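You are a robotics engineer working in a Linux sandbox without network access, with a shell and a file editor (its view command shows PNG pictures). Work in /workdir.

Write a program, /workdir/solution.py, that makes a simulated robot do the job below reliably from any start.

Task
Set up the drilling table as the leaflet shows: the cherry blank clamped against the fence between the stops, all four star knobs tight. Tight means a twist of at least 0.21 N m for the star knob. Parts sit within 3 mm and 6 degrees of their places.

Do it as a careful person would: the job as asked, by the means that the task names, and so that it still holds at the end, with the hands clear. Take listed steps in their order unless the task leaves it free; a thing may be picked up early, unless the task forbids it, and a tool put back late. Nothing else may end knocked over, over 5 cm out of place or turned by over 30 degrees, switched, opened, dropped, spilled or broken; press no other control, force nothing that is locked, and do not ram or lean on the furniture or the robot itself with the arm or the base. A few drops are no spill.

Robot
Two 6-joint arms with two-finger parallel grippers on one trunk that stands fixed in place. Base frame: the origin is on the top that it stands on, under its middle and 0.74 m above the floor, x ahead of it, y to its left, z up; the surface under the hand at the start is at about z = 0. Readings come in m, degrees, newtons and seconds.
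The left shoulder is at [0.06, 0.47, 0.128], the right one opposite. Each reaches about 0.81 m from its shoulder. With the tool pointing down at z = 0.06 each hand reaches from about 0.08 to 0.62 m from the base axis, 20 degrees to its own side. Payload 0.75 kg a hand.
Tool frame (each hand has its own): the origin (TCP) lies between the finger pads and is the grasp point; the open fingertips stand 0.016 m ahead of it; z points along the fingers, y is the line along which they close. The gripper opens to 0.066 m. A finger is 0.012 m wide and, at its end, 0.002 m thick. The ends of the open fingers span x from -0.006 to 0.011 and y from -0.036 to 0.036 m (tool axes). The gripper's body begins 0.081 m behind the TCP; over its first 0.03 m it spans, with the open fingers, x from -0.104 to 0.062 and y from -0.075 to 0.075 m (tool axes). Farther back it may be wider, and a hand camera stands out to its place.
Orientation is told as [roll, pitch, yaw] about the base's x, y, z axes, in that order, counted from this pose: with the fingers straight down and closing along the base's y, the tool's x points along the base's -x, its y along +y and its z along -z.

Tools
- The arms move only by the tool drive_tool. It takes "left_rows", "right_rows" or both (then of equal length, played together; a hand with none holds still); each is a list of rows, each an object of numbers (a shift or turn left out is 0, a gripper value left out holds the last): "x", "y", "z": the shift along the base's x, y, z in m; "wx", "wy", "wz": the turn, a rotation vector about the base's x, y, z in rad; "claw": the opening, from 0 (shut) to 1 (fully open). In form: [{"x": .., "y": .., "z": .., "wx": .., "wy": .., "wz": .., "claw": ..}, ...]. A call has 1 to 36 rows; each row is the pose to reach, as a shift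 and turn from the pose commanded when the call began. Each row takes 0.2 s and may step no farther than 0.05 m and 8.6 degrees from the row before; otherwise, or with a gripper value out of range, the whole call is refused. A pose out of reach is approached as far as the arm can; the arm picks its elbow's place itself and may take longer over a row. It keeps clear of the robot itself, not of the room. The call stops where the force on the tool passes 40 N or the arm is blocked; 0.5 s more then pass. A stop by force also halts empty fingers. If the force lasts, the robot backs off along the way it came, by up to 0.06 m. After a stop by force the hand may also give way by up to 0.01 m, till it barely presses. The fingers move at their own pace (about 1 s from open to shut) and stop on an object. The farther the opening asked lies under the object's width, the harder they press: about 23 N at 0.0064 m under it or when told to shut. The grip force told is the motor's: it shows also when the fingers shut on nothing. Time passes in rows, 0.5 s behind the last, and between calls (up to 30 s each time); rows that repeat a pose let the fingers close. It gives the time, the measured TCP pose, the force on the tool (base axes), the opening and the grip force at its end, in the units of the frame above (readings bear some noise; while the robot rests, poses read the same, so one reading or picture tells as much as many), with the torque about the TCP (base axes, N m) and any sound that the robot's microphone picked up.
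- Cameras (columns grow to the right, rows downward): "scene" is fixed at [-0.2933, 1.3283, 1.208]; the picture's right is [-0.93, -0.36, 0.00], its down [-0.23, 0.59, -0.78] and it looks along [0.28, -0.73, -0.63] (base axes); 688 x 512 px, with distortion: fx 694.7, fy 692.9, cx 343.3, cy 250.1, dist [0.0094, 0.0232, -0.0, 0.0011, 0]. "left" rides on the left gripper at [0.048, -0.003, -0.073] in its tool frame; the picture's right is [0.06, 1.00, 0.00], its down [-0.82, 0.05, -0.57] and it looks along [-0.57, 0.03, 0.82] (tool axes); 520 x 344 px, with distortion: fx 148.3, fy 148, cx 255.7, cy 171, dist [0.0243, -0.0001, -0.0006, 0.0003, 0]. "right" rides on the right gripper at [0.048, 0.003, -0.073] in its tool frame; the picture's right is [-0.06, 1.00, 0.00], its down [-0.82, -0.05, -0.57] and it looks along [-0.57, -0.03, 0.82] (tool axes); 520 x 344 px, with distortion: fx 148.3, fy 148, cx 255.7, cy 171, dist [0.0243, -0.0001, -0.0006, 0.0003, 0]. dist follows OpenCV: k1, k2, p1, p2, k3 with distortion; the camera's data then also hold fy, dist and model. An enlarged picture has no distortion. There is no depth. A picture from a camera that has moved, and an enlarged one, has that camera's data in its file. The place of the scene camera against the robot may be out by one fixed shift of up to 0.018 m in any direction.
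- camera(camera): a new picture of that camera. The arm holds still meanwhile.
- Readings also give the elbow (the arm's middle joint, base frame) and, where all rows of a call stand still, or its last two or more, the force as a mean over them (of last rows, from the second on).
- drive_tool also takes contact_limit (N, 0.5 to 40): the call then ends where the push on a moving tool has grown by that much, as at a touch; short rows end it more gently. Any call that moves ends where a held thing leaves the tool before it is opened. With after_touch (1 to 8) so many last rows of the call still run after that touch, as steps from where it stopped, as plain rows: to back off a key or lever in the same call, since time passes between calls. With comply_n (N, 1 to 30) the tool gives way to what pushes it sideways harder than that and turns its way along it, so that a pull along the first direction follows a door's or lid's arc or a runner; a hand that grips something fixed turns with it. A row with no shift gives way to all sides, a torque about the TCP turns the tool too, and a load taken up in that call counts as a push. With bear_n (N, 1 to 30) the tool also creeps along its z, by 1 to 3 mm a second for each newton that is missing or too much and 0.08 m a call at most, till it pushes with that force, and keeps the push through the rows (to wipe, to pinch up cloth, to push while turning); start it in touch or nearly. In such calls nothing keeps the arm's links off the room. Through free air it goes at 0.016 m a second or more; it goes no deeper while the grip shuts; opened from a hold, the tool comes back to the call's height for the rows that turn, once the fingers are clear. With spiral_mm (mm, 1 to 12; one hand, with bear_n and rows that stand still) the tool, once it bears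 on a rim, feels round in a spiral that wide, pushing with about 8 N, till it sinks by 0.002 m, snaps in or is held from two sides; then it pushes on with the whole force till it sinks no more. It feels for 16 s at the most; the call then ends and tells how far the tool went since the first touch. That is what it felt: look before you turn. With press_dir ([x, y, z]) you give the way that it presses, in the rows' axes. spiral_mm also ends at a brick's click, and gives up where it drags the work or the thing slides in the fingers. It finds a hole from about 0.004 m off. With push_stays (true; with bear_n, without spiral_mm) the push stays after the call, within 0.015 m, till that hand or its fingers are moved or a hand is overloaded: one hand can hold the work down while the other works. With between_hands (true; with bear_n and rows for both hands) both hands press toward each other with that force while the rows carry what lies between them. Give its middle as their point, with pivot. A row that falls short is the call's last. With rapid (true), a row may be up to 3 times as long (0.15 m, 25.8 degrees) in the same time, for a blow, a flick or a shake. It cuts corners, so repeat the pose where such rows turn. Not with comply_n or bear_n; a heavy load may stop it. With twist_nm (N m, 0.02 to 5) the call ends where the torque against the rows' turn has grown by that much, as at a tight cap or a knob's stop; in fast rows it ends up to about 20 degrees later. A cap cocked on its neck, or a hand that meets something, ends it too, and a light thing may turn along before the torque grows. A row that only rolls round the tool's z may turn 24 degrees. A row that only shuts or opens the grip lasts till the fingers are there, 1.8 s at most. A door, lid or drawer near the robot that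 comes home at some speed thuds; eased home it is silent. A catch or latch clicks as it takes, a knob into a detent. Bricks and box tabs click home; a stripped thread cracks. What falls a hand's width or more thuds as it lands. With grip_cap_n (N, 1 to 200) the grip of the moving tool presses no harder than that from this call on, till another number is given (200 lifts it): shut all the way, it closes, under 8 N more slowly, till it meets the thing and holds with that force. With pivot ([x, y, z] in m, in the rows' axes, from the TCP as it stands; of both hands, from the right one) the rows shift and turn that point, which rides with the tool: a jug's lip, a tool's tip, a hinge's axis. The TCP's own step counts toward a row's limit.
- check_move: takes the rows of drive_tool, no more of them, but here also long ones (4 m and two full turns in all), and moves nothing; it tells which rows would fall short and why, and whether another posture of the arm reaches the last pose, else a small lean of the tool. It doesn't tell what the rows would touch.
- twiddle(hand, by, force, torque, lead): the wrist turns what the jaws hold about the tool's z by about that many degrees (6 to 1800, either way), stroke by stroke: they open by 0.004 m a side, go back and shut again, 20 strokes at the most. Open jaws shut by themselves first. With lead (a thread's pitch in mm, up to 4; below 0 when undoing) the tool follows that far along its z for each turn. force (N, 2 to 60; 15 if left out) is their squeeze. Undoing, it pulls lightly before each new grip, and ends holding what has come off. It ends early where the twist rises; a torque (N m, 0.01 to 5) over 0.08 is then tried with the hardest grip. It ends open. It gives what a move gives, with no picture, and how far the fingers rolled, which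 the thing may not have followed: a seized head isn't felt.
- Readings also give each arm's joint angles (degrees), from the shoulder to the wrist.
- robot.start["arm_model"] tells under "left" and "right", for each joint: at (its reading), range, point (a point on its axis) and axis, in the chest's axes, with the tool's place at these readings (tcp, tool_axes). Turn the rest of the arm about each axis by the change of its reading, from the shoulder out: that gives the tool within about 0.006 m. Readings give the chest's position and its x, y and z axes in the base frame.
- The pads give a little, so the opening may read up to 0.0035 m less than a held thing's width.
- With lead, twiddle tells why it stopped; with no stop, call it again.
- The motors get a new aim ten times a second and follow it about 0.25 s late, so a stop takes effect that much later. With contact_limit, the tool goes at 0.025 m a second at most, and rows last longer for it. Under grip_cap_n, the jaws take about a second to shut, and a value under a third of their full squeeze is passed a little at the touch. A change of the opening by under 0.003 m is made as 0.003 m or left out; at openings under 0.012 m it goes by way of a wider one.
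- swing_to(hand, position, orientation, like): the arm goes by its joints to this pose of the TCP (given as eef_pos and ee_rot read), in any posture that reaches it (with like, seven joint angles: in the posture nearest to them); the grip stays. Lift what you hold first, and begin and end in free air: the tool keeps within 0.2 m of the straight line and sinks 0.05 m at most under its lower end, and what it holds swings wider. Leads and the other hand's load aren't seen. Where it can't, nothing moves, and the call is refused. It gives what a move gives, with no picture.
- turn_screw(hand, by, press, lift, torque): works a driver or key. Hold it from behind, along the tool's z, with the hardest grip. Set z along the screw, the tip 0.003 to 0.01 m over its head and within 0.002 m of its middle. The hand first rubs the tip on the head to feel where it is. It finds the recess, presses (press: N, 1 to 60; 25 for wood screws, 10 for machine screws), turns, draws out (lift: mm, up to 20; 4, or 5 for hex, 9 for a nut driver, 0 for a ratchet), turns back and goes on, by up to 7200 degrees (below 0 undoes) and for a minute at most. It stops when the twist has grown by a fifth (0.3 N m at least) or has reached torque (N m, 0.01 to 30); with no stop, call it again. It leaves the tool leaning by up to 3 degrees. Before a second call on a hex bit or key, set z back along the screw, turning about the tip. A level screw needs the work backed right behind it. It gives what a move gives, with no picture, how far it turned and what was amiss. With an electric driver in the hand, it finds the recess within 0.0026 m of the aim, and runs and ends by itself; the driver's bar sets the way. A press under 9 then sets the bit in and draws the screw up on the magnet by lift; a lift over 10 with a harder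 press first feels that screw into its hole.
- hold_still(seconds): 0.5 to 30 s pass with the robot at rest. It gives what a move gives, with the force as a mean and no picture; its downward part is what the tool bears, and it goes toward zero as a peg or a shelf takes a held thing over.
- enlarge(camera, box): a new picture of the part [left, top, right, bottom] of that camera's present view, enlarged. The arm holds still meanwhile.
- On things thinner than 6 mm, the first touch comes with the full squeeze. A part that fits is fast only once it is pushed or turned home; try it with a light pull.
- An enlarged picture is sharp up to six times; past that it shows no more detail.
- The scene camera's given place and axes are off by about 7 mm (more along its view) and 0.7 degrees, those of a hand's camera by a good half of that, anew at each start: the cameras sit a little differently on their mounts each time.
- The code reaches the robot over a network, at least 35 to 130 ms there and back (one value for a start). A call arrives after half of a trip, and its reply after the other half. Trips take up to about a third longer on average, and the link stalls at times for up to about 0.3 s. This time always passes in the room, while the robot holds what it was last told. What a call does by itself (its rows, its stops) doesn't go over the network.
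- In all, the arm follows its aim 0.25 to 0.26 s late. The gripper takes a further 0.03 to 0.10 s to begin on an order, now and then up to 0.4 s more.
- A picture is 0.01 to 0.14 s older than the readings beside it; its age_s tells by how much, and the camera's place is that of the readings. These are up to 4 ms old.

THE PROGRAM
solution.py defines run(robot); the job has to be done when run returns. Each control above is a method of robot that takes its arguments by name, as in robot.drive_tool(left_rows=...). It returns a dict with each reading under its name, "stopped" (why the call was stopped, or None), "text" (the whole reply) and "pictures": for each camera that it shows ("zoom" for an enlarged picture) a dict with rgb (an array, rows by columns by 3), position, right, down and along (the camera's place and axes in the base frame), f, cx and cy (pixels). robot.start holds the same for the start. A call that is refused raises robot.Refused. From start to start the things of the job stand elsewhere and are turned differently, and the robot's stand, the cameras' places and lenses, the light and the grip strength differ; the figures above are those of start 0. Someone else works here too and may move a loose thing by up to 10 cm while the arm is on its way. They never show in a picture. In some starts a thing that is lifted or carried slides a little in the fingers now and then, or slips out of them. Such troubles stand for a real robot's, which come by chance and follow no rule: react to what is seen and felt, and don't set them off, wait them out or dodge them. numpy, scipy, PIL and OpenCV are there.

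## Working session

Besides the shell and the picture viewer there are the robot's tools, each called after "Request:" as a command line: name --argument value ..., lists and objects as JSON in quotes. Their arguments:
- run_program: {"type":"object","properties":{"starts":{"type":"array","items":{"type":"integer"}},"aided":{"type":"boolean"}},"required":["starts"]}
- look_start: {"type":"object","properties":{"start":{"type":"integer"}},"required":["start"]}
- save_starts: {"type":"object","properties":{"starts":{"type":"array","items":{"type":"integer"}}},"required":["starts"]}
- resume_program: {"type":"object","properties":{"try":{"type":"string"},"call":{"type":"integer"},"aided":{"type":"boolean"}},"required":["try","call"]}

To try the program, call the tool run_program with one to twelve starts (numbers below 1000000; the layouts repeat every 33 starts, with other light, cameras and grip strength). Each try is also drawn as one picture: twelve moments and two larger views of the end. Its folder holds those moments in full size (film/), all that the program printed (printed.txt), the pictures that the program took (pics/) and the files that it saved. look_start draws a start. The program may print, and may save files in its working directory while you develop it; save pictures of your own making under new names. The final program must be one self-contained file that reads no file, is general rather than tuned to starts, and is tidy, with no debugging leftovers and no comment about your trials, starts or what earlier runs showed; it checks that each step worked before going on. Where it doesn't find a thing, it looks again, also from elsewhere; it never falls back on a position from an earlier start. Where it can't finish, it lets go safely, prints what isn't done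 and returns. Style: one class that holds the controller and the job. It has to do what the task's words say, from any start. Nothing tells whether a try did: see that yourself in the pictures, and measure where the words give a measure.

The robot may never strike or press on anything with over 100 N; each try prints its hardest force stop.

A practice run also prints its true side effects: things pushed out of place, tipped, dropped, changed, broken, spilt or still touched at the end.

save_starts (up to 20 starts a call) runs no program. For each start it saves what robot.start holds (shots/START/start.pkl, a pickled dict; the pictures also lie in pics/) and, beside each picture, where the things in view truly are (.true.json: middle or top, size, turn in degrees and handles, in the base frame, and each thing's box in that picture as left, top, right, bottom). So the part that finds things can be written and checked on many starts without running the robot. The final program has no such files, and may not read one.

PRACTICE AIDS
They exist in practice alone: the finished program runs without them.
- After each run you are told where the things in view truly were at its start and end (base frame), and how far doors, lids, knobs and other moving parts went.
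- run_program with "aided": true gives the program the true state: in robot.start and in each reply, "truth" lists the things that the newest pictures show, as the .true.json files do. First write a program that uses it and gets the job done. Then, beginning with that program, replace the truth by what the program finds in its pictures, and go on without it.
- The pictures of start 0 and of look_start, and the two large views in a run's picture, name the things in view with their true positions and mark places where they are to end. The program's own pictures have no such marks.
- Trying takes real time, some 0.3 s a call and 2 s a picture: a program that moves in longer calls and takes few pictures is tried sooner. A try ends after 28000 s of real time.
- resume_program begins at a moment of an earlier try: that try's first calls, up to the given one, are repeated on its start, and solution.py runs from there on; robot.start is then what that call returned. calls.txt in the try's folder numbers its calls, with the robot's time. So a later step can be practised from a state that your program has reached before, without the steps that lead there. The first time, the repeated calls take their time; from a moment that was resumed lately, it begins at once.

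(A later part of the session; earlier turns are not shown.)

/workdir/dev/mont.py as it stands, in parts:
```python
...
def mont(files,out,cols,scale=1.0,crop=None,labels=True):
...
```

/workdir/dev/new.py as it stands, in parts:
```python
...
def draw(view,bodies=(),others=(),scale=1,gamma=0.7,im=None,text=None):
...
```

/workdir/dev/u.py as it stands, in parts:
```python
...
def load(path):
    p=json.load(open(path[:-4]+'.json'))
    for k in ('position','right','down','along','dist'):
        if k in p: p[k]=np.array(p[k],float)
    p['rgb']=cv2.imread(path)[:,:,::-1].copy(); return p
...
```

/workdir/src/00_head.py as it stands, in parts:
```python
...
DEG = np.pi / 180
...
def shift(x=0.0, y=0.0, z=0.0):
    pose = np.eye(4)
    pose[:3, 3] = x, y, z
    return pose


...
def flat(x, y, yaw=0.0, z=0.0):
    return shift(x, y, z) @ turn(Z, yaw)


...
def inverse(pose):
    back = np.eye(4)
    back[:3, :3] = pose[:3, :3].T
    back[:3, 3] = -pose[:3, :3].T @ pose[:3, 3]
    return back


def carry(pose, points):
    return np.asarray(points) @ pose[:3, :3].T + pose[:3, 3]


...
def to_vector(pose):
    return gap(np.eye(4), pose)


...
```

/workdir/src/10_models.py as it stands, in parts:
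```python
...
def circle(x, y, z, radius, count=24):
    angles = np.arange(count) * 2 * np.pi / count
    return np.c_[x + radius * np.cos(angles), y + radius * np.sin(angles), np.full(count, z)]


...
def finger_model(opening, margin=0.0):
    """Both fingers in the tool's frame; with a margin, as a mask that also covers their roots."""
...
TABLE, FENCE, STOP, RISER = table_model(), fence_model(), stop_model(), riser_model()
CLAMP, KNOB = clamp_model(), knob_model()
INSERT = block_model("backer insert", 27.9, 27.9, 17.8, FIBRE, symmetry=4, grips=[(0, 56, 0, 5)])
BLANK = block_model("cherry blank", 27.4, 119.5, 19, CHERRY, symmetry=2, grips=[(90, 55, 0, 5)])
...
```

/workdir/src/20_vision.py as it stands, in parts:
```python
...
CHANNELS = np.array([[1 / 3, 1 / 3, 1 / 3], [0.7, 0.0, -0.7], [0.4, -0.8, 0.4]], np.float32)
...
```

```bash
cd /workdir && cat src/30_arm.py && cat src/40_job.py && cat dev/harness.py dev/x1.py dev/new.py dev/replay.py
```

```text
# ---------------------------------------------------------------- the arms

MOVING = [0, 1, 3, 4, 5, 6]     # the third of the seven listed joints is fixed
HAND_LENGTH, LONGEST = 0.2, 0.599
FULL_OPENING = 0.066
PAD = np.array([2.7, 0.0, 16.0]) * MM     # the middle of the fingertips, in the tool's frame


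def read_pose(readings, hand):
    pose = shift(*readings[hand + "_eef_pos"])
    pose[:3, :3] = Rotation.from_euler("xyz", readings[hand + "_ee_rot"], degrees=True).as_matrix()
    return pose @ DOWN


def camera_pose(picture):
    pose = shift(*picture["position"])
    pose[:3, :3] = Rotation.from_matrix(np.c_[picture["right"], picture["down"], picture["along"]]).as_matrix()
    return pose


def make_arm(start, hand):
    """An arm's geometry and state.

    errors holds the offsets of its joints, of its camera and of its base, which calibration finds;
    slack is how far each joint's command lies ahead of the joint.
    """
    model, chest = start["arm_model"][hand], np.array(start["chest position"])
    tool = shift(*(model["tcp"] + chest))
    tool[:3, :3] = Rotation.from_matrix(np.transpose(model["tool_axes"])).as_matrix()
    points, zero = np.array(model["point"])[MOVING] + chest, np.radians(model["at"])[MOVING]
    doubt = block_diag(doubt_of(1.5 * DEG / MM, (4, 3, 2)), doubt_of(0.5, 0.3), doubt_of((25, 25, 4), (0.5, 0.5, 4)))
    return Record(name=hand, side=np.sign(points[1, 1]), shoulder=points[1], points=points, zero=zero, tool=tool,
                  axes=unit(np.array(model["axis"])[MOVING]), limits=np.radians(model["range"])[MOVING],
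                  mount=inverse(read_pose(start, hand)) @ camera_pose(start["pictures"][hand]),
                  errors=np.zeros(18), doubt=doubt, trim=np.zeros(6), balance=np.ones(3),
                  joints=zero, slack=np.zeros(6), opening=FULL_OPENING, held=None, grip=None)


def forward(arm, joints):
    """The tool's pose as it reads at these joint angles, and its rates of shift and turn with each."""
    pose, axes, points = np.eye(4), [], []
    for axis, point, angle in zip(arm.axes, arm.points, joints - arm.zero):
        axes.append(pose[:3, :3] @ axis)
        points.append(carry(pose, point))
        pose = pose @ turn(axis, angle, point)
    pose = pose @ arm.tool
    return pose, np.hstack([np.cross(axes, pose[:3, 3] - points), axes]).T


def backward(arm, pose, joints=None):
    """The joint angles at which the tool reads this pose, or None."""
    wrist = carry(pose, -HAND_LENGTH * Z) - arm.shoulder
    if joints is None:
        joints, now = arm.zero.copy(), arm.points[4] - arm.shoulder
        joints[0] += arm.axes[0, 2] * wrap(np.arctan2(wrist[1], wrist[0]) - np.arctan2(now[1], now[0]))
        joints[5] += np.sign(arm.axes[5, 2]) * heading(pose @ inverse(forward(arm, joints)[0]))
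        joints[5] = wrap(joints[5])
    for _ in range(20):
        reached, rates = forward(arm, joints)
        miss = gap(reached, pose)
        if norm(miss) < 3e-5:
            return joints
        step = np.linalg.solve(rates.T @ rates + 1e-7 * np.eye(6), rates.T @ miss)
        joints = joints + step / max(1.0, np.abs(step).max() / 0.5)
        joints[2] = max(joints[2], 13 * DEG)
    return None


def true_pose(arm, joints):
    """Where the tool truly is at these joint angles, as far as calibration knows."""
    return moved(from_vector(arm.errors[12:]) @ forward(arm, joints + arm.errors[:6])[0], arm.trim)


def joints_for(arm, pose, near=None):
    """The joint angles that truly put the tool at this pose, or None."""
    pose = inverse(from_vector(arm.errors[12:])) @ moved(pose, -arm.trim)
    if norm(carry(pose, -HAND_LENGTH * Z) - arm.shoulder) > LONGEST + 5 * MM:
        return None
    joints = backward(arm, pose, None if near is None else near + arm.errors[:6])
    return None if joints is None else joints - arm.errors[:6]


def error_rates(arm):
    """How the tool's pose, as its camera sees it, changes with the arm's errors (in the tool's axes)."""
    pose, rates = forward(arm, arm.joints + arm.errors[:6])
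    lever = np.block([[np.eye(3), np.cross(np.eye(3), pose[:3, 3]).T], [np.zeros((3, 3)), np.eye(3)]])
    axes = block_diag(pose[:3, :3].T, pose[:3, :3].T)
    return np.hstack([axes @ rates, np.eye(6), axes @ lever])


def play(arm, joints):
    """The middle and the half width of the slack within which friction holds each joint."""
    axis = arm.axes[1]
    elbow = carry(turn(axis, joints[1] - arm.zero[1], arm.shoulder), arm.points[2])
    wrist = carry(turn(axis, joints[1] - arm.zero[1], arm.shoulder) @ turn(axis, joints[2] - arm.zero[2], arm.points[2]),
                  arm.points[4])
    sag = (2.3 * (wrist - arm.shoulder) + 1.5 * (elbow - arm.shoulder)) @ np.cross(axis, Z)
    return (np.array([0, -sag, -0.38, 0, 0, 0]) * DEG,
            np.array([0.2, 0.45 + 0.52 * abs(sag), 0.48, 0.25, 0.3, 0.25]) * DEG)


# ---------------------------------------------------------------- the job

class DrillingTableJob:
    """Drives both arms, keeps track of the parts and works through the leaflet."""

    def __init__(self, robot):
        self.robot = robot
        self.readings = robot.start
        self.arms = [make_arm(robot.start, hand) for hand in ("left", "right")]
        self.table = None
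        self.parts = []
        for arm in self.arms:
            self.update(arm)
            arm.slack = play(arm, arm.joints)[0]

    # ------------------------------------------------------------ moving

    def update(self, arm):
        rough = np.radians(self.readings[arm.name + "_joint angles"])[MOVING]
        exact = backward(arm, read_pose(self.readings, arm.name), rough)
        arm.joints = rough if exact is None else exact
        arm.opening = self.readings[arm.name + "_grip_width"]

    def pose(self, arm):
        return true_pose(arm, arm.joints)

    def send(self, arm, steps, opening=None, **options):
        """Plays rows, given as shifts and turns; tells whether they all ran."""
        rows = [dict(zip(("x", "y", "z", "wx", "wy", "wz"), map(float, step))) for step in steps]
        if opening is not None:
            for row in rows:
                row["claw"] = float(np.clip(opening / FULL_OPENING, 0, 1))
        self.readings = self.robot.drive_tool(**{arm.name + "_rows": rows}, **options)
        for each in self.arms:
            self.update(each)
        return not self.readings["stopped"] and not any("out of reach" in key for key in self.readings)

    def drive(self, arm, path, touching=False, stride=0.035, **options):
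        """Leads the joints through a list of angles, each commanded ahead by what its friction holds back."""
        commands, anchor, ways = [arm.joints + arm.slack], arm.joints, np.zeros(6)
        for joints in path:
            middle, half = play(arm, joints)
            moving = np.abs(joints - anchor) > 0.06 * DEG
            ways, anchor = np.where(moving, np.sign(joints - anchor), ways), np.where(moving, joints, anchor)
            command = joints + middle + ways * half
            step = gap(forward(arm, commands[-1])[0], forward(arm, command)[0])
            count = int(max(norm(step[:3]) / stride, norm(step[3:]) / (7 * DEG))) + 1
            commands += list(np.linspace(commands[-1], command, count + 1)[1:])
        poses = [forward(arm, command)[0] for command in commands]
        for first in range(0, len(poses) - 1, 36):
            if not self.send(arm, [gap(poses[first], pose) for pose in poses[first + 1:first + 37]], **options):
                arm.slack = play(arm, arm.joints)[0]
                return False
        arm.slack = commands[-1] - arm.joints
        if not touching:
            arm.slack = middle + np.where(ways, ways * half, np.clip(arm.slack - middle, -half, half))
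        return True

    def straight(self, arm, goal, stride=0.012, **options):
        """Moves the tool along a straight line."""
        start, path = self.pose(arm), [arm.joints]
        step = gap(start, goal)
        for share in np.linspace(0, 1, int(max(norm(step[:3]) / stride, norm(step[3:]) / (6 * DEG))) + 2)[1:]:
            path.append(joints_for(arm, moved(start, share * step), path[-1]))
            if path[-1] is None:
                return False
        return self.drive(arm, path[1:], **options)

    def travel(self, arm, goal, floor=0.14, **options):
        """Goes to a pose by the joints, with the tool no lower than floor on the way."""
        arm.trim = np.zeros(6)
        end = joints_for(arm, goal)
        if end is None:
            return False
        start = self.pose(arm)
        count = int(max(norm(gap(start, goal)[:3]) / 0.025, np.abs(end - arm.joints).max() / (5 * DEG))) + 2
        path = []
        for joints in np.linspace(arm.joints, end, count):
            pose = true_pose(arm, joints)
            higher = joints_for(arm, raised(pose, floor - pose[2, 3]), joints) if pose[2, 3] < floor else None
            path.append(joints if higher is None else higher)
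        return self.drive(arm, path[int(start[2, 3] >= floor):] + [end], **options)

    def park(self, arm):
        return self.travel(arm, tool_pose((0.27, 0.42 * arm.side, 0.24), 0.0))

    # ------------------------------------------------------------ looking

    def eye(self, arm):
        return self.pose(arm) @ from_vector(arm.errors[6:12]) @ arm.mount

    def picture(self, arm):
        return make_view(self.robot.camera(camera=arm.name)["pictures"][arm.name], self.eye(arm), arm.balance)

    def close_up(self, arm, view, points):
        """An enlarged view of these points."""
        pixels = np.clip(project(view, points)[0], 0, view.size)
        half = view.size * np.clip(np.max(np.ptp(pixels, axis=0) / view.size) * 0.62, 0.1, 0.4)
        middle = np.clip((pixels.min(0) + pixels.max(0)) / 2, half, view.size - half)
        reply = self.robot.enlarge(camera=arm.name, box=[int(side) for side in np.r_[middle - half, middle + half]])
        return make_view(reply["pictures"]["zoom"], view.pose, arm.balance)

    def masks(self, arm):
        return [(finger_model(arm.opening, 1.5), self.pose(arm))]

    def bodies(self, arm, without=None):
        """All that is known to lie in this arm's view."""
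        bodies = self.masks(arm) + [(part.model, part.pose) for part in self.parts if part is not without]
        return bodies + ([(TABLE, self.table)] if without is not TABLE else [])

    # ------------------------------------------------------------ calibrating

    def find_fingers(self, arm):
        """Learns where the camera sits from where it sees the fingers."""
        tool, fingers = self.pose(arm), finger_model(arm.opening)
        wide = self.picture(arm)
        views = [wide, self.close_up(arm, wide, carry(tool, fingers.points))]
        fit = match(views, [(fingers, tool)], tool, doubt_of(4.5, 0.3), enough=1.0)
        if fit.share > 0.6:
            arm.mount = inverse(tool) @ inverse(fit.move) @ tool @ arm.mount
        return fit.share > 0.6

    def whiten(self, arm, view):
        """Learns the camera's colour cast from the grey bench."""
        _, colours, shown = seen_from_above(view, 0.0, self.masks(arm))
        colours = colours[shown]
        tints = tint(colours)
        counts, reds, greens = np.histogram2d(*tints.T, bins=41, range=[(-0.3, 0.3)] * 2,
                                              weights=colours.mean(1) < np.percentile(colours.mean(1), 70))
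        red, green = np.unravel_index(cv2.GaussianBlur(counts, (0, 0), 1.5).argmax(), counts.shape)
        bench = np.median(colours[np.linalg.norm(tints - (reds[red], greens[green]), axis=1) < 0.05], 0)
        arm.balance = arm.balance * bench.mean() / bench

    def learn(self, arm, fit):
        """Corrects the arm's errors by a fit of the table, and trims away what they leave unexplained."""
        before = true_pose(arm, arm.joints) @ from_vector(arm.errors[6:12])
        seen = inverse(fit.move) @ before
        arm.trim = np.zeros(6)
        noise = fit.doubt + doubt_of(0.5, 0.12)
        start = arm.errors
        for _ in range(3):
            rates = error_rates(arm)
            miss = to_vector(inverse(self.pose(arm) @ from_vector(arm.errors[6:12])) @ seen) + rates @ (arm.errors - start)
            gain = arm.doubt @ rates.T @ np.linalg.inv(rates @ arm.doubt @ rates.T + noise)
            arm.errors = start + gain @ miss
        arm.doubt = arm.doubt - gain @ rates @ arm.doubt
        arm.doubt = (arm.doubt + arm.doubt.T) / 2
        arm.trim = gap(self.pose(arm), seen @ inverse(from_vector(arm.errors[6:12])))

    def sight_table(self, arm, views):
        """Places the hand, and with it the views, by the table's edges; tells whether that worked."""
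        rates = error_rates(arm)
        doubt = 4 * rates @ arm.doubt @ rates.T + doubt_of(1.2, 0.3)
        fit = match(views, [(TABLE, self.table)], self.pose(arm), doubt, self.bodies(arm, TABLE))
        if fit.share < 0.6 or fit.count < 60:
            return False
        self.learn(arm, fit)
        for view in views:
            view.pose = self.eye(arm)
        return True

    def find_table(self, arm):
        """The arm's first sight of the table, which may be anywhere ahead of the robot."""
        for x, y in ((0.33, 0.06), (0.25, 0.02), (0.38, 0.16), (0.25, 0.2)):
            if not self.travel(arm, tool_pose((x, y * arm.side, 0.23), 0.0, 10 * DEG), 0.2):
                continue
            self.whiten(arm, self.picture(arm))
            view, masks = self.picture(arm), self.masks(arm)
            fits = [(match([view], [(TABLE, pose)], raised(pose, TOP * MM), doubt_of(10, (4, 4, 3)), masks, 1.0), pose)
                    for _, spotted in spot(view, TABLE, masks, 2) for pose in turned_round(TABLE, spotted)]
            fit, pose = max(fits, key=lambda pair: pair[0].share, default=(None, None))
            if fit and fit.share > 0.65:
                if self.table is None:
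                    self.table = pose
                move = fit.move @ pose @ inverse(self.table)
                self.learn(arm, Record(move=move, doubt=doubt_of(1, 0.3)))
                return True
        return False

    def calibrate(self, arm):
        """Looks at the table from all round, so that the arm's errors can be told apart."""
        outward = self.table[:2, 3] - arm.shoulder[:2]
        bearing = np.arctan2(outward[1], outward[0])
        sightings = 0
        for back, aside, height, yaw, tilt, roll in ((0.14, 0.0, 0.17, 0, 0, 0), (0.11, 0.07, 0.16, -70, 0, 10),
                                                     (0.12, 0.02, 0.15, -130, -12, 0), (0.20, 0.0, 0.14, 0, 28, -12),
                                                     (0.11, -0.07, 0.16, 70, 0, -10), (0.12, -0.02, 0.15, 130, -12, 0),
                                                     (0.08, 0.0, 0.14, 0, 15, 12)):
            place = carry(flat(*arm.shoulder[:2], bearing), (min(norm(outward) - back, 0.5), aside, height))
            if self.travel(arm, tool_pose(place, bearing + yaw * DEG, tilt * DEG) @ turn(X, roll * DEG)):
                sightings += self.sight_table(arm, [self.picture(arm)])
        if arm is self.arms[0]:
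            drift = flat(*arm.errors[12:14], arm.errors[17])
            self.table = inverse(drift) @ self.table
            arm.errors[12:] = to_vector(inverse(drift) @ from_vector(arm.errors[12:]))
        return sightings >= 3

    def survey_views(self, arm):
        """Pictures of the arm's side of the bench, from above."""
        views = []
        for bearing, reach, yaw in ((85, 0.42, 0), (50, 0.40, 0), (85, 0.24, 0), (45, 0.22, 0), (0, 0.22, 0), (15, 0.42, 0),
                                    (-12, 0.46, 0)):
            bearing *= -arm.side * DEG
            place = carry(flat(*arm.shoulder[:2], bearing), (reach, 0, 0.2))
            if self.travel(arm, tool_pose(place, bearing + yaw * DEG, 12 * DEG)):
                view = self.picture(arm)
                view.masks = self.masks(arm)
                views.append(view)
        return views


# ---- development harness
import pickle, time, traceback
class Spy:
    def __init__(s, robot):
        s.robot=robot; s.Refused=robot.Refused; s.start=robot.start; s.log=[('start',{},s.strip(robot.start))]; s.notes=[]
    def strip(s,r):
        r=dict(r); r['pictures']={k:{a:b for a,b in v.items() if a!='rgb'} for k,v in r.get('pictures',{}).items()}; return r
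    def __getattr__(s,name):
        f=getattr(s.robot,name)
        def g(**k):
            try: r=f(**k)
            except s.Refused as e:
                s.log.append((name,k,{'refused':str(e)})); raise
            s.log.append((name,k,s.strip(r))); return r
        return g
    def save(s): pickle.dump(s.log,open('log.pkl','wb'))
def state(job):
    return {k:v for k,v in vars(job).items() if k!='robot'}
def run(robot):
    spy=Spy(robot); t=time.process_time()
    try: experiment(spy)
    except Exception: traceback.print_exc()
    finally: spy.save(); print('cpu %.0f'%(time.process_time()-t))
def experiment(robot):
    job=DrillingTableJob(robot); out={}
    job.park(job.arms[1])
    for arm in job.arms:
        a=job.find_fingers(arm); b=job.find_table(arm); c=job.calibrate(arm)
        print(arm.name,a,b,c) or ((arm.errors/np.r_[[DEG]*6,[MM]*3,[DEG]*3,[MM]*3,[DEG]*3]).round(1).tolist())
        out[arm.name]=[dict(rgb=v.rgb.astype(np.float16),f=v.f,centre=v.centre,valid=v.valid,pose=v.pose,tool=v.masks[0][1]) for v in job.survey_views(arm)]
        job.park(arm)
    out['table']=job.table; out['base']=[a.errors[12:] for a in job.arms]
    pickle.dump(out,open('survey.pkl','wb'))
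    rec=[]
    for arm in job.arms:
        for x,y,tilt in ((0.35,0.13,0),(0.42,0.06,0),(0.465,0.01,12)):
            b=np.arctan2(y*arm.side-arm.shoulder[1],x-arm.shoulder[0]); goal=tool_pose((x,y*arm.side,0.125),b,tilt*DEG); loc=turn(Z,-b)[:3,:3]
            def err(tag,g):
                e=gap(g,job.pose(arm)); rec.append((tag,x,np.r_[loc@e[:3]/MM,loc@e[3:]/DEG])); return e
            job.travel(arm,raised(goal,0.03))
            for i in range(5): job.straight(arm,goal); err('A%d'%i,goal)
            job.straight(arm,raised(goal,-0.005)); err('down',raised(goal,-0.005))
            job.straight(arm,raised(goal,-0.010)); err('down',raised(goal,-0.010))
            for i in range(3):
                job.straight(arm,raised(goal,0.015)); err('up',raised(goal,0.015)); job.straight(arm,goal,0.002); err('slow',goal)
        job.park(arm)
    pickle.dump(rec,open('rec.pkl','wb'))
import sys,glob; sys.path.insert(0,'/workdir/dev')
from u import *
from mont import mont
import time
for f in sorted(glob.glob('/workdir/src/*.py')): exec(compile(open(f).read(),f,'exec'))
def draw(view,bodies=(),others=(),scale=1,gamma=0.7,im=None,text=None):
    if im is None: im=cv2.resize((255*np.clip(view.rgb[:,:,::-1]/255,0,1)**gamma).astype(np.uint8),None,fx=scale,fy=scale,interpolation=cv2.INTER_CUBIC)
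    if bodies:
        e=visible_edges(view,bodies,others)
        if len(e.points):
            pl,st=edge_peaks(view,e,3); v=(st*np.exp(-.5*(pl/.8)**2)).max(1)
            for p,x in zip(e.pixels,v): cv2.circle(im,tuple(int(round(a*16)) for a in (p+.5)*scale-.5),14,(0,255,0) if x>.3 else (0,0,255),-1,cv2.LINE_AA,4)
    if text: cv2.putText(im,text,(3,14),0,0.5,(0,255,255),1)
    return im
import sys,glob,os; sys.path.insert(0,'/workdir/dev')
from u import *
from mont import mont
import time
class End(Exception): pass
class Replay:
    class Refused(Exception): pass
    def __init__(s,d,quiet=False):
        s.d=d; s.log=pickle.load(open(d+'/log.pkl','rb')); s.i=0; s.quiet=quiet
        fs=sorted([f for f in glob.glob(d+'/pics/*.png')],key=lambda f:int(f.split('/')[-1].split('_')[0]))
        s.start=s.log[0][2]; s.files={}; rest=[f for f in fs if not f.split('/')[-1].startswith('000')]
        for c in s.start['pictures']:
            if os.path.exists(f'{d}/pics/000_{c}.png'): s.start['pictures'][c]['rgb']=cv2.imread(f'{d}/pics/000_{c}.png')[:,:,::-1].copy()
        need=[n for n,(name,k,r) in enumerate(s.log) if n and r.get('pictures')]
        s.files=dict(zip(need[::-1],rest[::-1])) if len(rest)>=len(need) else dict(zip(need,rest))
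    def __getattr__(s,name):
        def g(**k):
            s.i+=1
            if s.i>=len(s.log): raise End('log ended')
            n,kk,r=s.log[s.i]
            if n!=name: raise End(f'diverged at {s.i}: {name} vs {n}')
            if 'refused' in r: raise s.Refused(r['refused'])
            if s.i in s.files:
                r=dict(r); c=list(r['pictures'])[0]; r['pictures']={c:dict(r['pictures'][c],rgb=cv2.imread(s.files[s.i])[:,:,::-1].copy())}
            return r
        return g
def load_run(d,current=False):
    """namespace of the run's own program (or of the current one)"""
    ns={}; f='/workdir/solution.py' if current else d+'/solution.py'
    exec(compile(open(f).read(),f,'exec'),ns); return ns
def drawer(ns):
    def draw(view,bodies=(),others=(),scale=1,gamma=0.7,im=None,text=None):
        if im is None: im=cv2.resize((255*np.clip(view.rgb[:,:,::-1]/255,0,1)**gamma).astype(np.uint8),None,fx=scale,fy=scale,interpolation=cv2.INTER_CUBIC)
        if bodies:
            e=ns['visible_edges'](view,bodies,others)
            if len(e.points):
                pl,st=ns['edge_peaks'](view,e,3); v=(st*np.exp(-.5*(pl/.8)**2)).max(1)
                for p,x in zip(e.pixels,v): cv2.circle(im,tuple(int(round(a*16)) for a in (p+.5)*scale-.5),14,(0,255,0) if x>.3 else (0,0,255),-1,cv2.LINE_AA,4)
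        if text: cv2.putText(im,text,(3,14),0,0.5,(0,255,255),1)
        return im
    return draw
def matches(d,lo=0,hi=10**9,names=None,current=False,verbose=True):
    """replays a run and draws every match() between calls lo and hi"""
    ns=load_run(d,current); R=Replay(d); draw=drawer(ns); m0=ns['match']; ims=[]
    def match(views,bodies,frame,doubt,others=(),*a,**k):
        if R.i>hi: raise End('hi')
        f=m0(views,bodies,frame,doubt,others,*a,**k); nm=getattr(bodies[0][0],'name','fingers')
        if R.i>=lo and (names is None or any(n in nm for n in names)):
            mv=ns['to_vector'](ns['inverse'](frame)@f.move@frame)/([1e-3]*3+[np.pi/180]*3)
            t=f'{R.i} {nm} {f.share:.2f} n{f.count}'
            if verbose: print(t,mv.round(1).tolist())
            for v in views: ims.append(draw(v,[(m,f.move@p) for m,p in bodies],others,text=t))
        return f
    ns['match']=match
    try: ns['experiment'](R) if 'experiment' in ns else ns['run'](R)
    except End as e: print(e)
    return ims
if __name__=='__main__':
    os.chdir('/tmp')
    ims=matches('/workdir/runs/'+sys.argv[1],int(sys.argv[2]),int(sys.argv[3]),sys.argv[4].split(',') if len(sys.argv)>4 else None)
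    if ims: mont(ims[:16],'/workdir/v/m1.png',3 if len(ims)<10 else 4,1.0 if len(ims)<10 else 0.85)
```

View /workdir/start0/pics/000_scene.png

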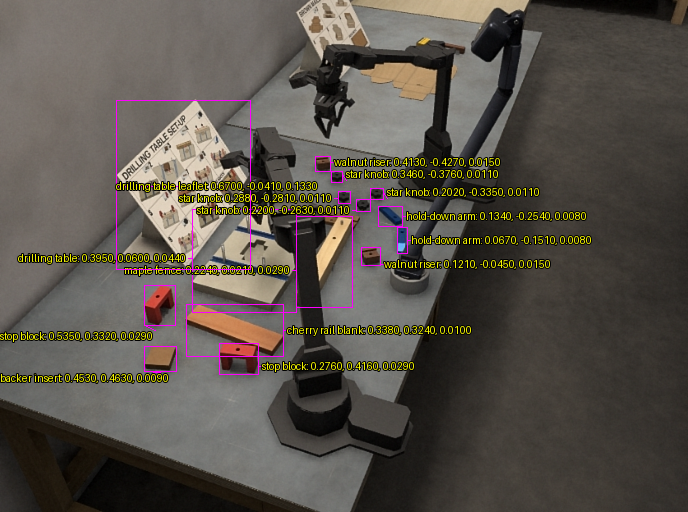

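```bash
cd /workdir && cat dev/u.py dev/mont.py && python3 - <<'E'
import pickle,numpy as np,glob,collections
D=collections.defaultdict(list)
for d in sorted(glob.glob('runs/012_*')):
    for tag,x,e in pickle.load(open(d+'/rec.pkl','rb')): D[(x,tag)].append(e)
np.set_printoptions(precision=1,suppress=True,linewidth=200)
for k in sorted(D): a=np.array(D[k]); print(k,len(a),'mean',a.mean(0),'sd',a.std(0))
L=pickle.load(open('runs/012_start1/log.pkl','rb'))
for t in L[0][2]['truth']: print(t)
E
```

```text
import json,numpy as np,cv2,glob,pickle
np.set_printoptions(precision=4,suppress=True,linewidth=200)
def load(path):
    p=json.load(open(path[:-4]+'.json'))
    for k in ('position','right','down','along','dist'):
        if k in p: p[k]=np.array(p[k],float)
    p['rgb']=cv2.imread(path)[:,:,::-1].copy(); return p
def back(p,u,v,z):
    d=p['along']+p['right']*(u-p['cx'])/p['f']+p['down']*(v-p['cy'])/p.get('fy',p['f'])
    return p['position']+d*(z-p['position'][2])/d[2]
import re
def runpics(d):
    """(call index, name, kwargs, last readings, pic) for each picture call of a run"""
    log=pickle.load(open(d+'/log.pkl','rb'))
    files=sorted([f for f in glob.glob(d+'/pics/*.png') if not f.split('/')[-1].startswith('000')],key=lambda f:int(f.split('/')[-1].split('_')[0]))
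    out=[];last=log[0][2];i=0
    for n,(name,k,r) in enumerate(log):
        if 'left_eef_pos' in r: last=r
        if name in('camera','enlarge'):
            p=load(files[i]); i+=1
            p.update(list(r['pictures'].values())[0])
            out.append((n,name,k,last,p))
    return log,out
import sys, cv2, numpy as np
def mont(files,out,cols,scale=1.0,crop=None,labels=True):
    ims=[]
    for f in files:
        im=cv2.imread(f) if isinstance(f,str) else f
        if crop: im=im[crop[1]:crop[3],crop[0]:crop[2]]
        im=cv2.resize(im,None,fx=scale,fy=scale,interpolation=cv2.INTER_CUBIC if scale>1 else cv2.INTER_AREA)
        if labels and isinstance(f,str): cv2.putText(im,f[-30:],(3,12),0,0.4,(0,255,255),1)
        ims.append(im)
    h=max(i.shape[0] for i in ims); w=max(i.shape[1] for i in ims)
    rows=(len(ims)+cols-1)//cols
    M=np.zeros((rows*h,cols*w,3),np.uint8)
    for k,i in enumerate(ims): M[k//cols*h:k//cols*h+i.shape[0],k%cols*w:k%cols*w+i.shape[1]]=i
    cv2.imwrite(out,M)
if __name__=='__main__':
    mont(sys.argv[4:],sys.argv[1],int(sys.argv[2]),float(sys.argv[3]))
(0.35, 'A0') 18 mean [ 0.  -0.2  0.1 -0.1  0.   0. ] sd [1.3 1.3 0.9 0.3 0.2 0.2]
(0.35, 'A1') 18 mean [-0.3  0.4 -0.3  0.1  0.1 -0. ] sd [0.9 0.9 1.2 0.2 0.3 0.2]
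(0.35, 'A2') 18 mean [-0.  -0.6  0.  -0.1 -0.  -0. ] sd [0.7 0.7 1.2 0.2 0.2 0.2]
(0.35, 'A3') 18 mean [ 0.4  0.3  0.3  0.1 -0.  -0. ] sd [0.9 0.6 1.1 0.2 0.3 0.2]
(0.35, 'A4') 18 mean [ 0.2 -0.1 -0.1 -0.  -0.   0. ] sd [0.6 0.7 0.8 0.2 0.1 0.2]
(0.35, 'down') 36 mean [-0.1  0.1 -0.3  0.   0.   0. ] sd [0.6 0.8 1.1 0.2 0.2 0.2]
(0.35, 'slow') 54 mean [ 0.4  0.1 -0.3 -0.  -0.1  0. ] sd [0.8 1.1 1.  0.2 0.2 0.2]
(0.35, 'up') 54 mean [-0.3  0.1  0.3  0.   0.1 -0. ] sd [0.8 1.  1.  0.2 0.2 0.2]
(0.42, 'A0') 18 mean [ 0.4  0.7  0.6  0.  -0.1  0.1] sd [0.8 1.6 1.8 0.2 0.2 0.3]
(0.42, 'A1') 18 mean [-0.2 -0.4 -0.1 -0.  -0.  -0.1] sd [0.7 1.3 1.9 0.2 0.3 0.2]
(0.42, 'A2') 18 mean [ 0.2  0.2 -0.2 -0.   0.   0. ] sd [1.  1.2 1.6 0.2 0.3 0.2]
(0.42, 'A3') 18 mean [-0.  -0.4 -0.2  0.   0.1 -0. ] sd [1.  1.3 1.8 0.2 0.3 0.2]
(0.42, 'A4') 18 mean [ 0.4 -0.1  0.7 -0.  -0.1  0. ] sd [0.9 0.9 1.5 0.2 0.3 0.2]
(0.42, 'down') 36 mean [-0.1  0.1 -0.1 -0.   0.   0. ] sd [1.  1.1 2.2 0.2 0.3 0.2]
(0.42, 'slow') 54 mean [ 0.6  0.4  0.8  0.  -0.1 -0. ] sd [0.7 0.9 2.4 0.2 0.2 0.3]
(0.42, 'up') 54 mean [-0.5 -0.2 -0.8 -0.   0.1 -0. ] sd [0.9 1.1 2.6 0.2 0.3 0.2]
(0.465, 'A0') 18 mean [-11.8   0.6  -1.   -0.    2.2   0.1] sd [24.6  1.6  2.7  0.2  4.3  0.2]
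(0.465, 'A1') 18 mean [-10.8  -0.1   0.1   0.    1.9  -0.1] sd [25.1  1.4  4.2  0.3  4.5  0.3]
(0.465, 'A2') 18 mean [-10.9   0.3   0.3  -0.    1.9   0.1] sd [25.   1.1  4.6  0.2  4.5  0.2]
(0.465, 'A3') 18 mean [-11.4   0.1   0.2   0.    2.    0. ] sd [24.8  1.   3.1  0.2  4.4  0.2]
(0.465, 'A4') 18 mean [-10.8   0.    0.1   0.    1.9   0. ] sd [25.   1.   2.7  0.2  4.5  0.2]
(0.465, 'down') 36 mean [-5.8  0.2  0.  -0.   1.1  0. ] sd [18.5  0.8  4.3  0.1  3.3  0.2]
(0.465, 'slow') 54 mean [-3.6  0.2 -0.7  0.   0.6  0. ] sd [15.6  0.8  9.9  0.2  2.9  0.2]
(0.465, 'up') 54 mean [ -3.9   0.1 -15.1  -0.    0.7   0. ] sd [15.5  0.8 11.6  0.2  2.9  0.2]
{'name': 'drilling table', 'centre': [0.395, 0.06, 0.044], 'size': [0.34, 0.22, 0.088], 'yaw': -90.0, 'tilt': 0, 'foot_top_z': [0.0, 0.088]}
{'name': 'backer insert', 'centre': [0.471, 0.479, 0.009], 'size': [0.056, 0.056, 0.018], 'yaw': -173.0, 'tilt': 0, 'foot_top_z': [0.0, 0.018]}
{'name': 'maple fence', 'centre': [0.219, 0.014, 0.029], 'size': [0.33, 0.04, 0.057], 'yaw': 87.0, 'tilt': 0, 'foot_top_z': [0.0, 0.057]}
{'name': 'cherry rail blank', 'centre': [0.392, 0.282, 0.01], 'size': [0.239, 0.055, 0.019], 'yaw': -5.0, 'tilt': 0, 'foot_top_z': [0.0, 0.019]}
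{'name': 'stop block', 'centre': [0.058, 0.266, 0.029], 'size': [0.03, 0.076, 0.058], 'yaw': -43.0, 'tilt': 0, 'foot_top_z': [0.0, 0.058]}
{'name': 'walnut riser', 'centre': [0.166, -0.265, 0.015], 'size': [0.038, 0.04, 0.03], 'yaw': 69.0, 'tilt': 0, 'foot_top_z': [0.0, 0.03]}
{'name': 'hold-down arm', 'centre': [0.382, -0.373, 0.008], 'size': [0.022, 0.094, 0.016], 'yaw': 173.0, 'tilt': 0, 'foot_top_z': [0.0, 0.016]}
{'name': 'stop block', 'centre': [0.355, 0.536, 0.029], 'size': [0.03, 0.076, 0.058], 'yaw': 101.0, 'tilt': 0, 'foot_top_z': [0.0, 0.058]}
{'name': 'walnut riser', 'centre': [0.477, -0.192, 0.015], 'size': [0.038, 0.04, 0.03], 'yaw': -73.0, 'tilt': 0, 'foot_top_z': [0.0, 0.03]}
{'name': 'hold-down arm', 'centre': [0.578, -0.235, 0.008], 'size': [0.022, 0.094, 0.016], 'yaw': -154.0, 'tilt': 0, 'foot_top_z': [0.0, 0.016]}
{'name': 'star knob', 'centre': [0.244, -0.255, 0.011], 'size': [0.033, 0.038, 0.021], 'yaw': -60.0, 'tilt': 0, 'foot_top_z': [0.0, 0.021]}
{'name': 'star knob', 'centre': [0.271, -0.41, 0.011], 'size': [0.033, 0.038, 0.021], 'yaw': 87.0, 'tilt': 0, 'foot_top_z': [0.0, 0.021]}
{'name': 'star knob', 'centre': [0.328, -0.268, 0.011], 'size': [0.033, 0.038, 0.021], 'yaw': -150.0, 'tilt': 0, 'foot_top_z': [0.0, 0.021]}
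{'name': 'star knob', 'centre': [0.247, -0.321, 0.011], 'size': [0.033, 0.038, 0.021], 'yaw': -19.0, 'tilt': 0, 'foot_top_z': [0.0, 0.021]}
{'name': 'drilling table leaflet', 'centre': [0.686, 0.14, 0.133], 'size': [0.42, 0.193, 0.265], 'yaw': -95.0, 'tilt': 0, 'foot_top_z': [0.0, 0.265]}
```

```bash
cd /workdir && cat > dev/s1.py <<'E'
exec(open('/workdir/dev/new.py').read())
NAMES={'backer insert':INSERT,'maple fence':FENCE,'cherry rail blank':BLANK,'stop block':STOP,'walnut riser':RISER,'hold-down arm':CLAMP,'star knob':KNOB}
def true_pose_of(t):
    m=NAMES.get(t['name'],TABLE); yaw=(t['yaw']+(120 if m is KNOB else 90))*DEG
    p=flat(t['centre'][0],t['centre'][1],yaw,t['foot_top_z'][0])
    return m,(p@shift(-0.027) if m is CLAMP else p)
def load_survey(d):
    S=pickle.load(open(d+'/survey.pkl','rb')); L=pickle.load(open(d+'/log.pkl','rb'))
    tr=L[0][2]['truth']; tt=[t for t in tr if t['name']=='drilling table'][0]
    W=S['table']@inverse(true_pose_of(tt)[1])
    truth=[(m,W@p) for m,p in (true_pose_of(t) for t in tr if t['name'] in NAMES)]
    views=[]
    for h in ('left','right'):
        for v in S[h]:
            rgb=v['rgb'].astype(np.float32)
            views.append(Record(rgb=rgb,image=rgb@CHANNELS.T,f=v['f'],centre=v['centre'],size=np.array(rgb.shape[1::-1]),valid=v['valid'],pose=v['pose'],slopes={},masks=[(finger_model(0.066,1.5),v['tool'])],hand=h))
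    return S,W,truth,views
if __name__=='__main__':
    S,W,truth,views=load_survey('/workdir/runs/'+sys.argv[1])
    print(to_vector(W))
    mont([draw(v,truth+[(TABLE,S['table'])],v.masks,text=f'{i} {v.hand}') for i,v in enumerate(views)],'/workdir/v/m1.png',4,0.9)
E
python3 dev/s1.py 012_start5
```

```text
[ 0.0091  0.003   0.      0.      0.     -0.0062]
```

View /workdir/v/m1.png

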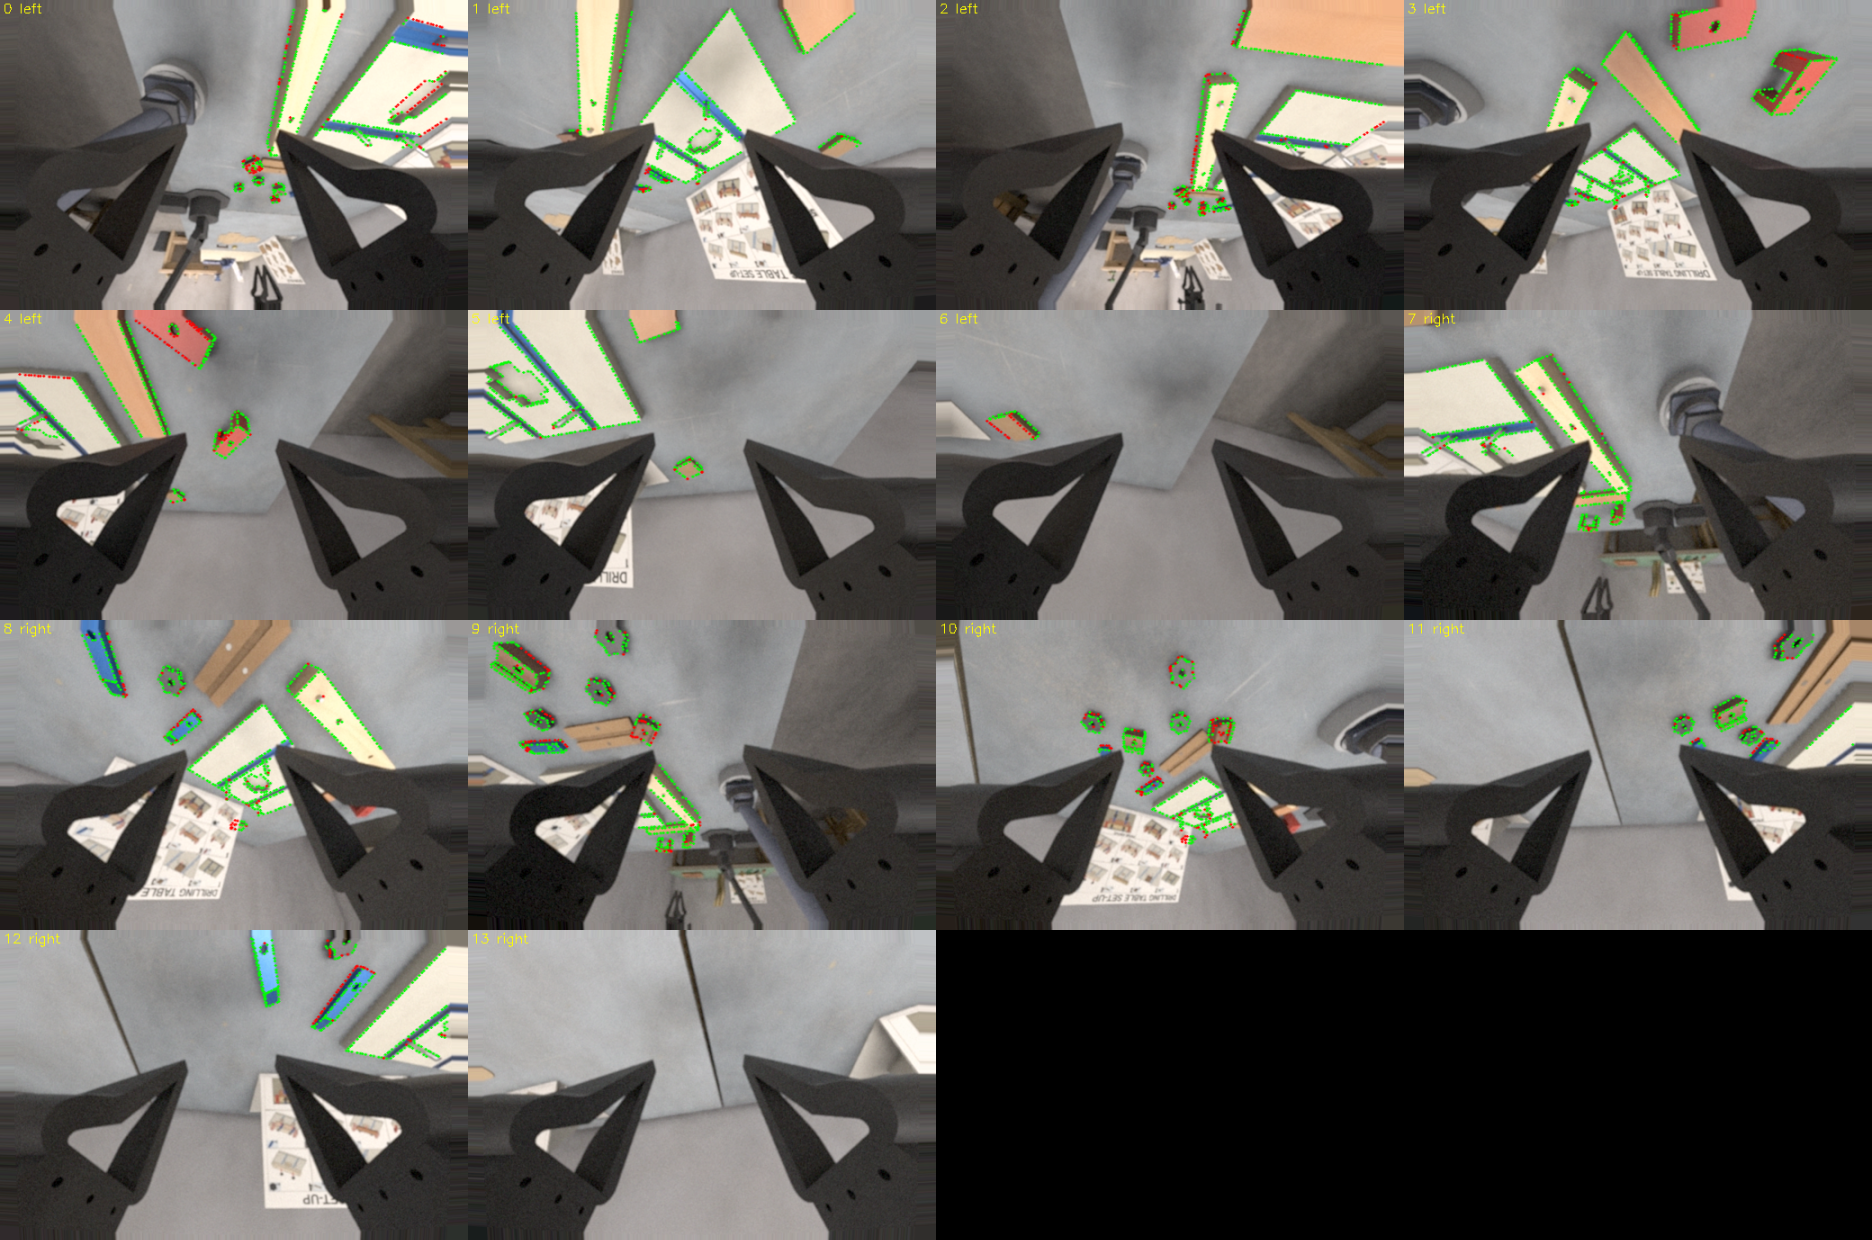

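```bash
cd /workdir && cat > dev/s2.py <<'E'
exec(open('/workdir/dev/s1.py').read().split("if __name__")[0])
im=np.full((900,1500,3),255,np.uint8)
def px(p): return (int(750-p[1]*1000),int(780-p[0]*1000))
for g in np.arange(-0.7,0.75,0.1):
    cv2.line(im,px((-0.1,g)),px((0.8,g)),(220,220,220)); cv2.putText(im,'%.1f'%g,px((-0.1,g)),0,0.4,(0,0,0))
    cv2.line(im,px((g,-0.75)),px((g,0.75)),(220,220,220)); cv2.putText(im,'%.1f'%g,px((g,0.74)),0,0.4,(0,0,0))
col={INSERT.name:(0,140,140),FENCE.name:(0,200,255),BLANK.name:(0,120,255),STOP.name:(0,0,255),RISER.name:(20,50,100),CLAMP.name:(255,80,0),KNOB.name:(60,60,60),TABLE.name:(0,200,0)}
for n in range(33):
    for t in json.load(open(f'/workdir/shots/{n}/pics/000_scene.true.json'))['things']:
        if t['name'] in NAMES or t['name']=='drilling table':
            m,p=true_pose_of(t); c=carry(p,m.corners)[:,:2]; h=ConvexHull(c)
            cv2.polylines(im,[np.array([px(q) for q in c[h.vertices]])],True,col[m.name],1)
        elif 'leaflet' in t['name']:
            p=flat(*t['centre'][:2],t['yaw']*DEG); s=t['size']
            cv2.polylines(im,[np.array([px(carry(p,(a*s[0]/2,b*s[1]/2,0))) for a,b in ((1,1),(1,-1),(-1,-1),(-1,1))])],True,(200,0,200),1)
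        else: print(n,t)
for s in (-1,1):
    for r in (60,300,600): cv2.circle(im,px((0.06,s*0.47)),r,(0,0,0))
cv2.circle(im,px((0,0)),50,(0,0,0))
cv2.imwrite('/workdir/v/m2.png',im)
E
python3 dev/s2.py
```

```text
(no output)
```

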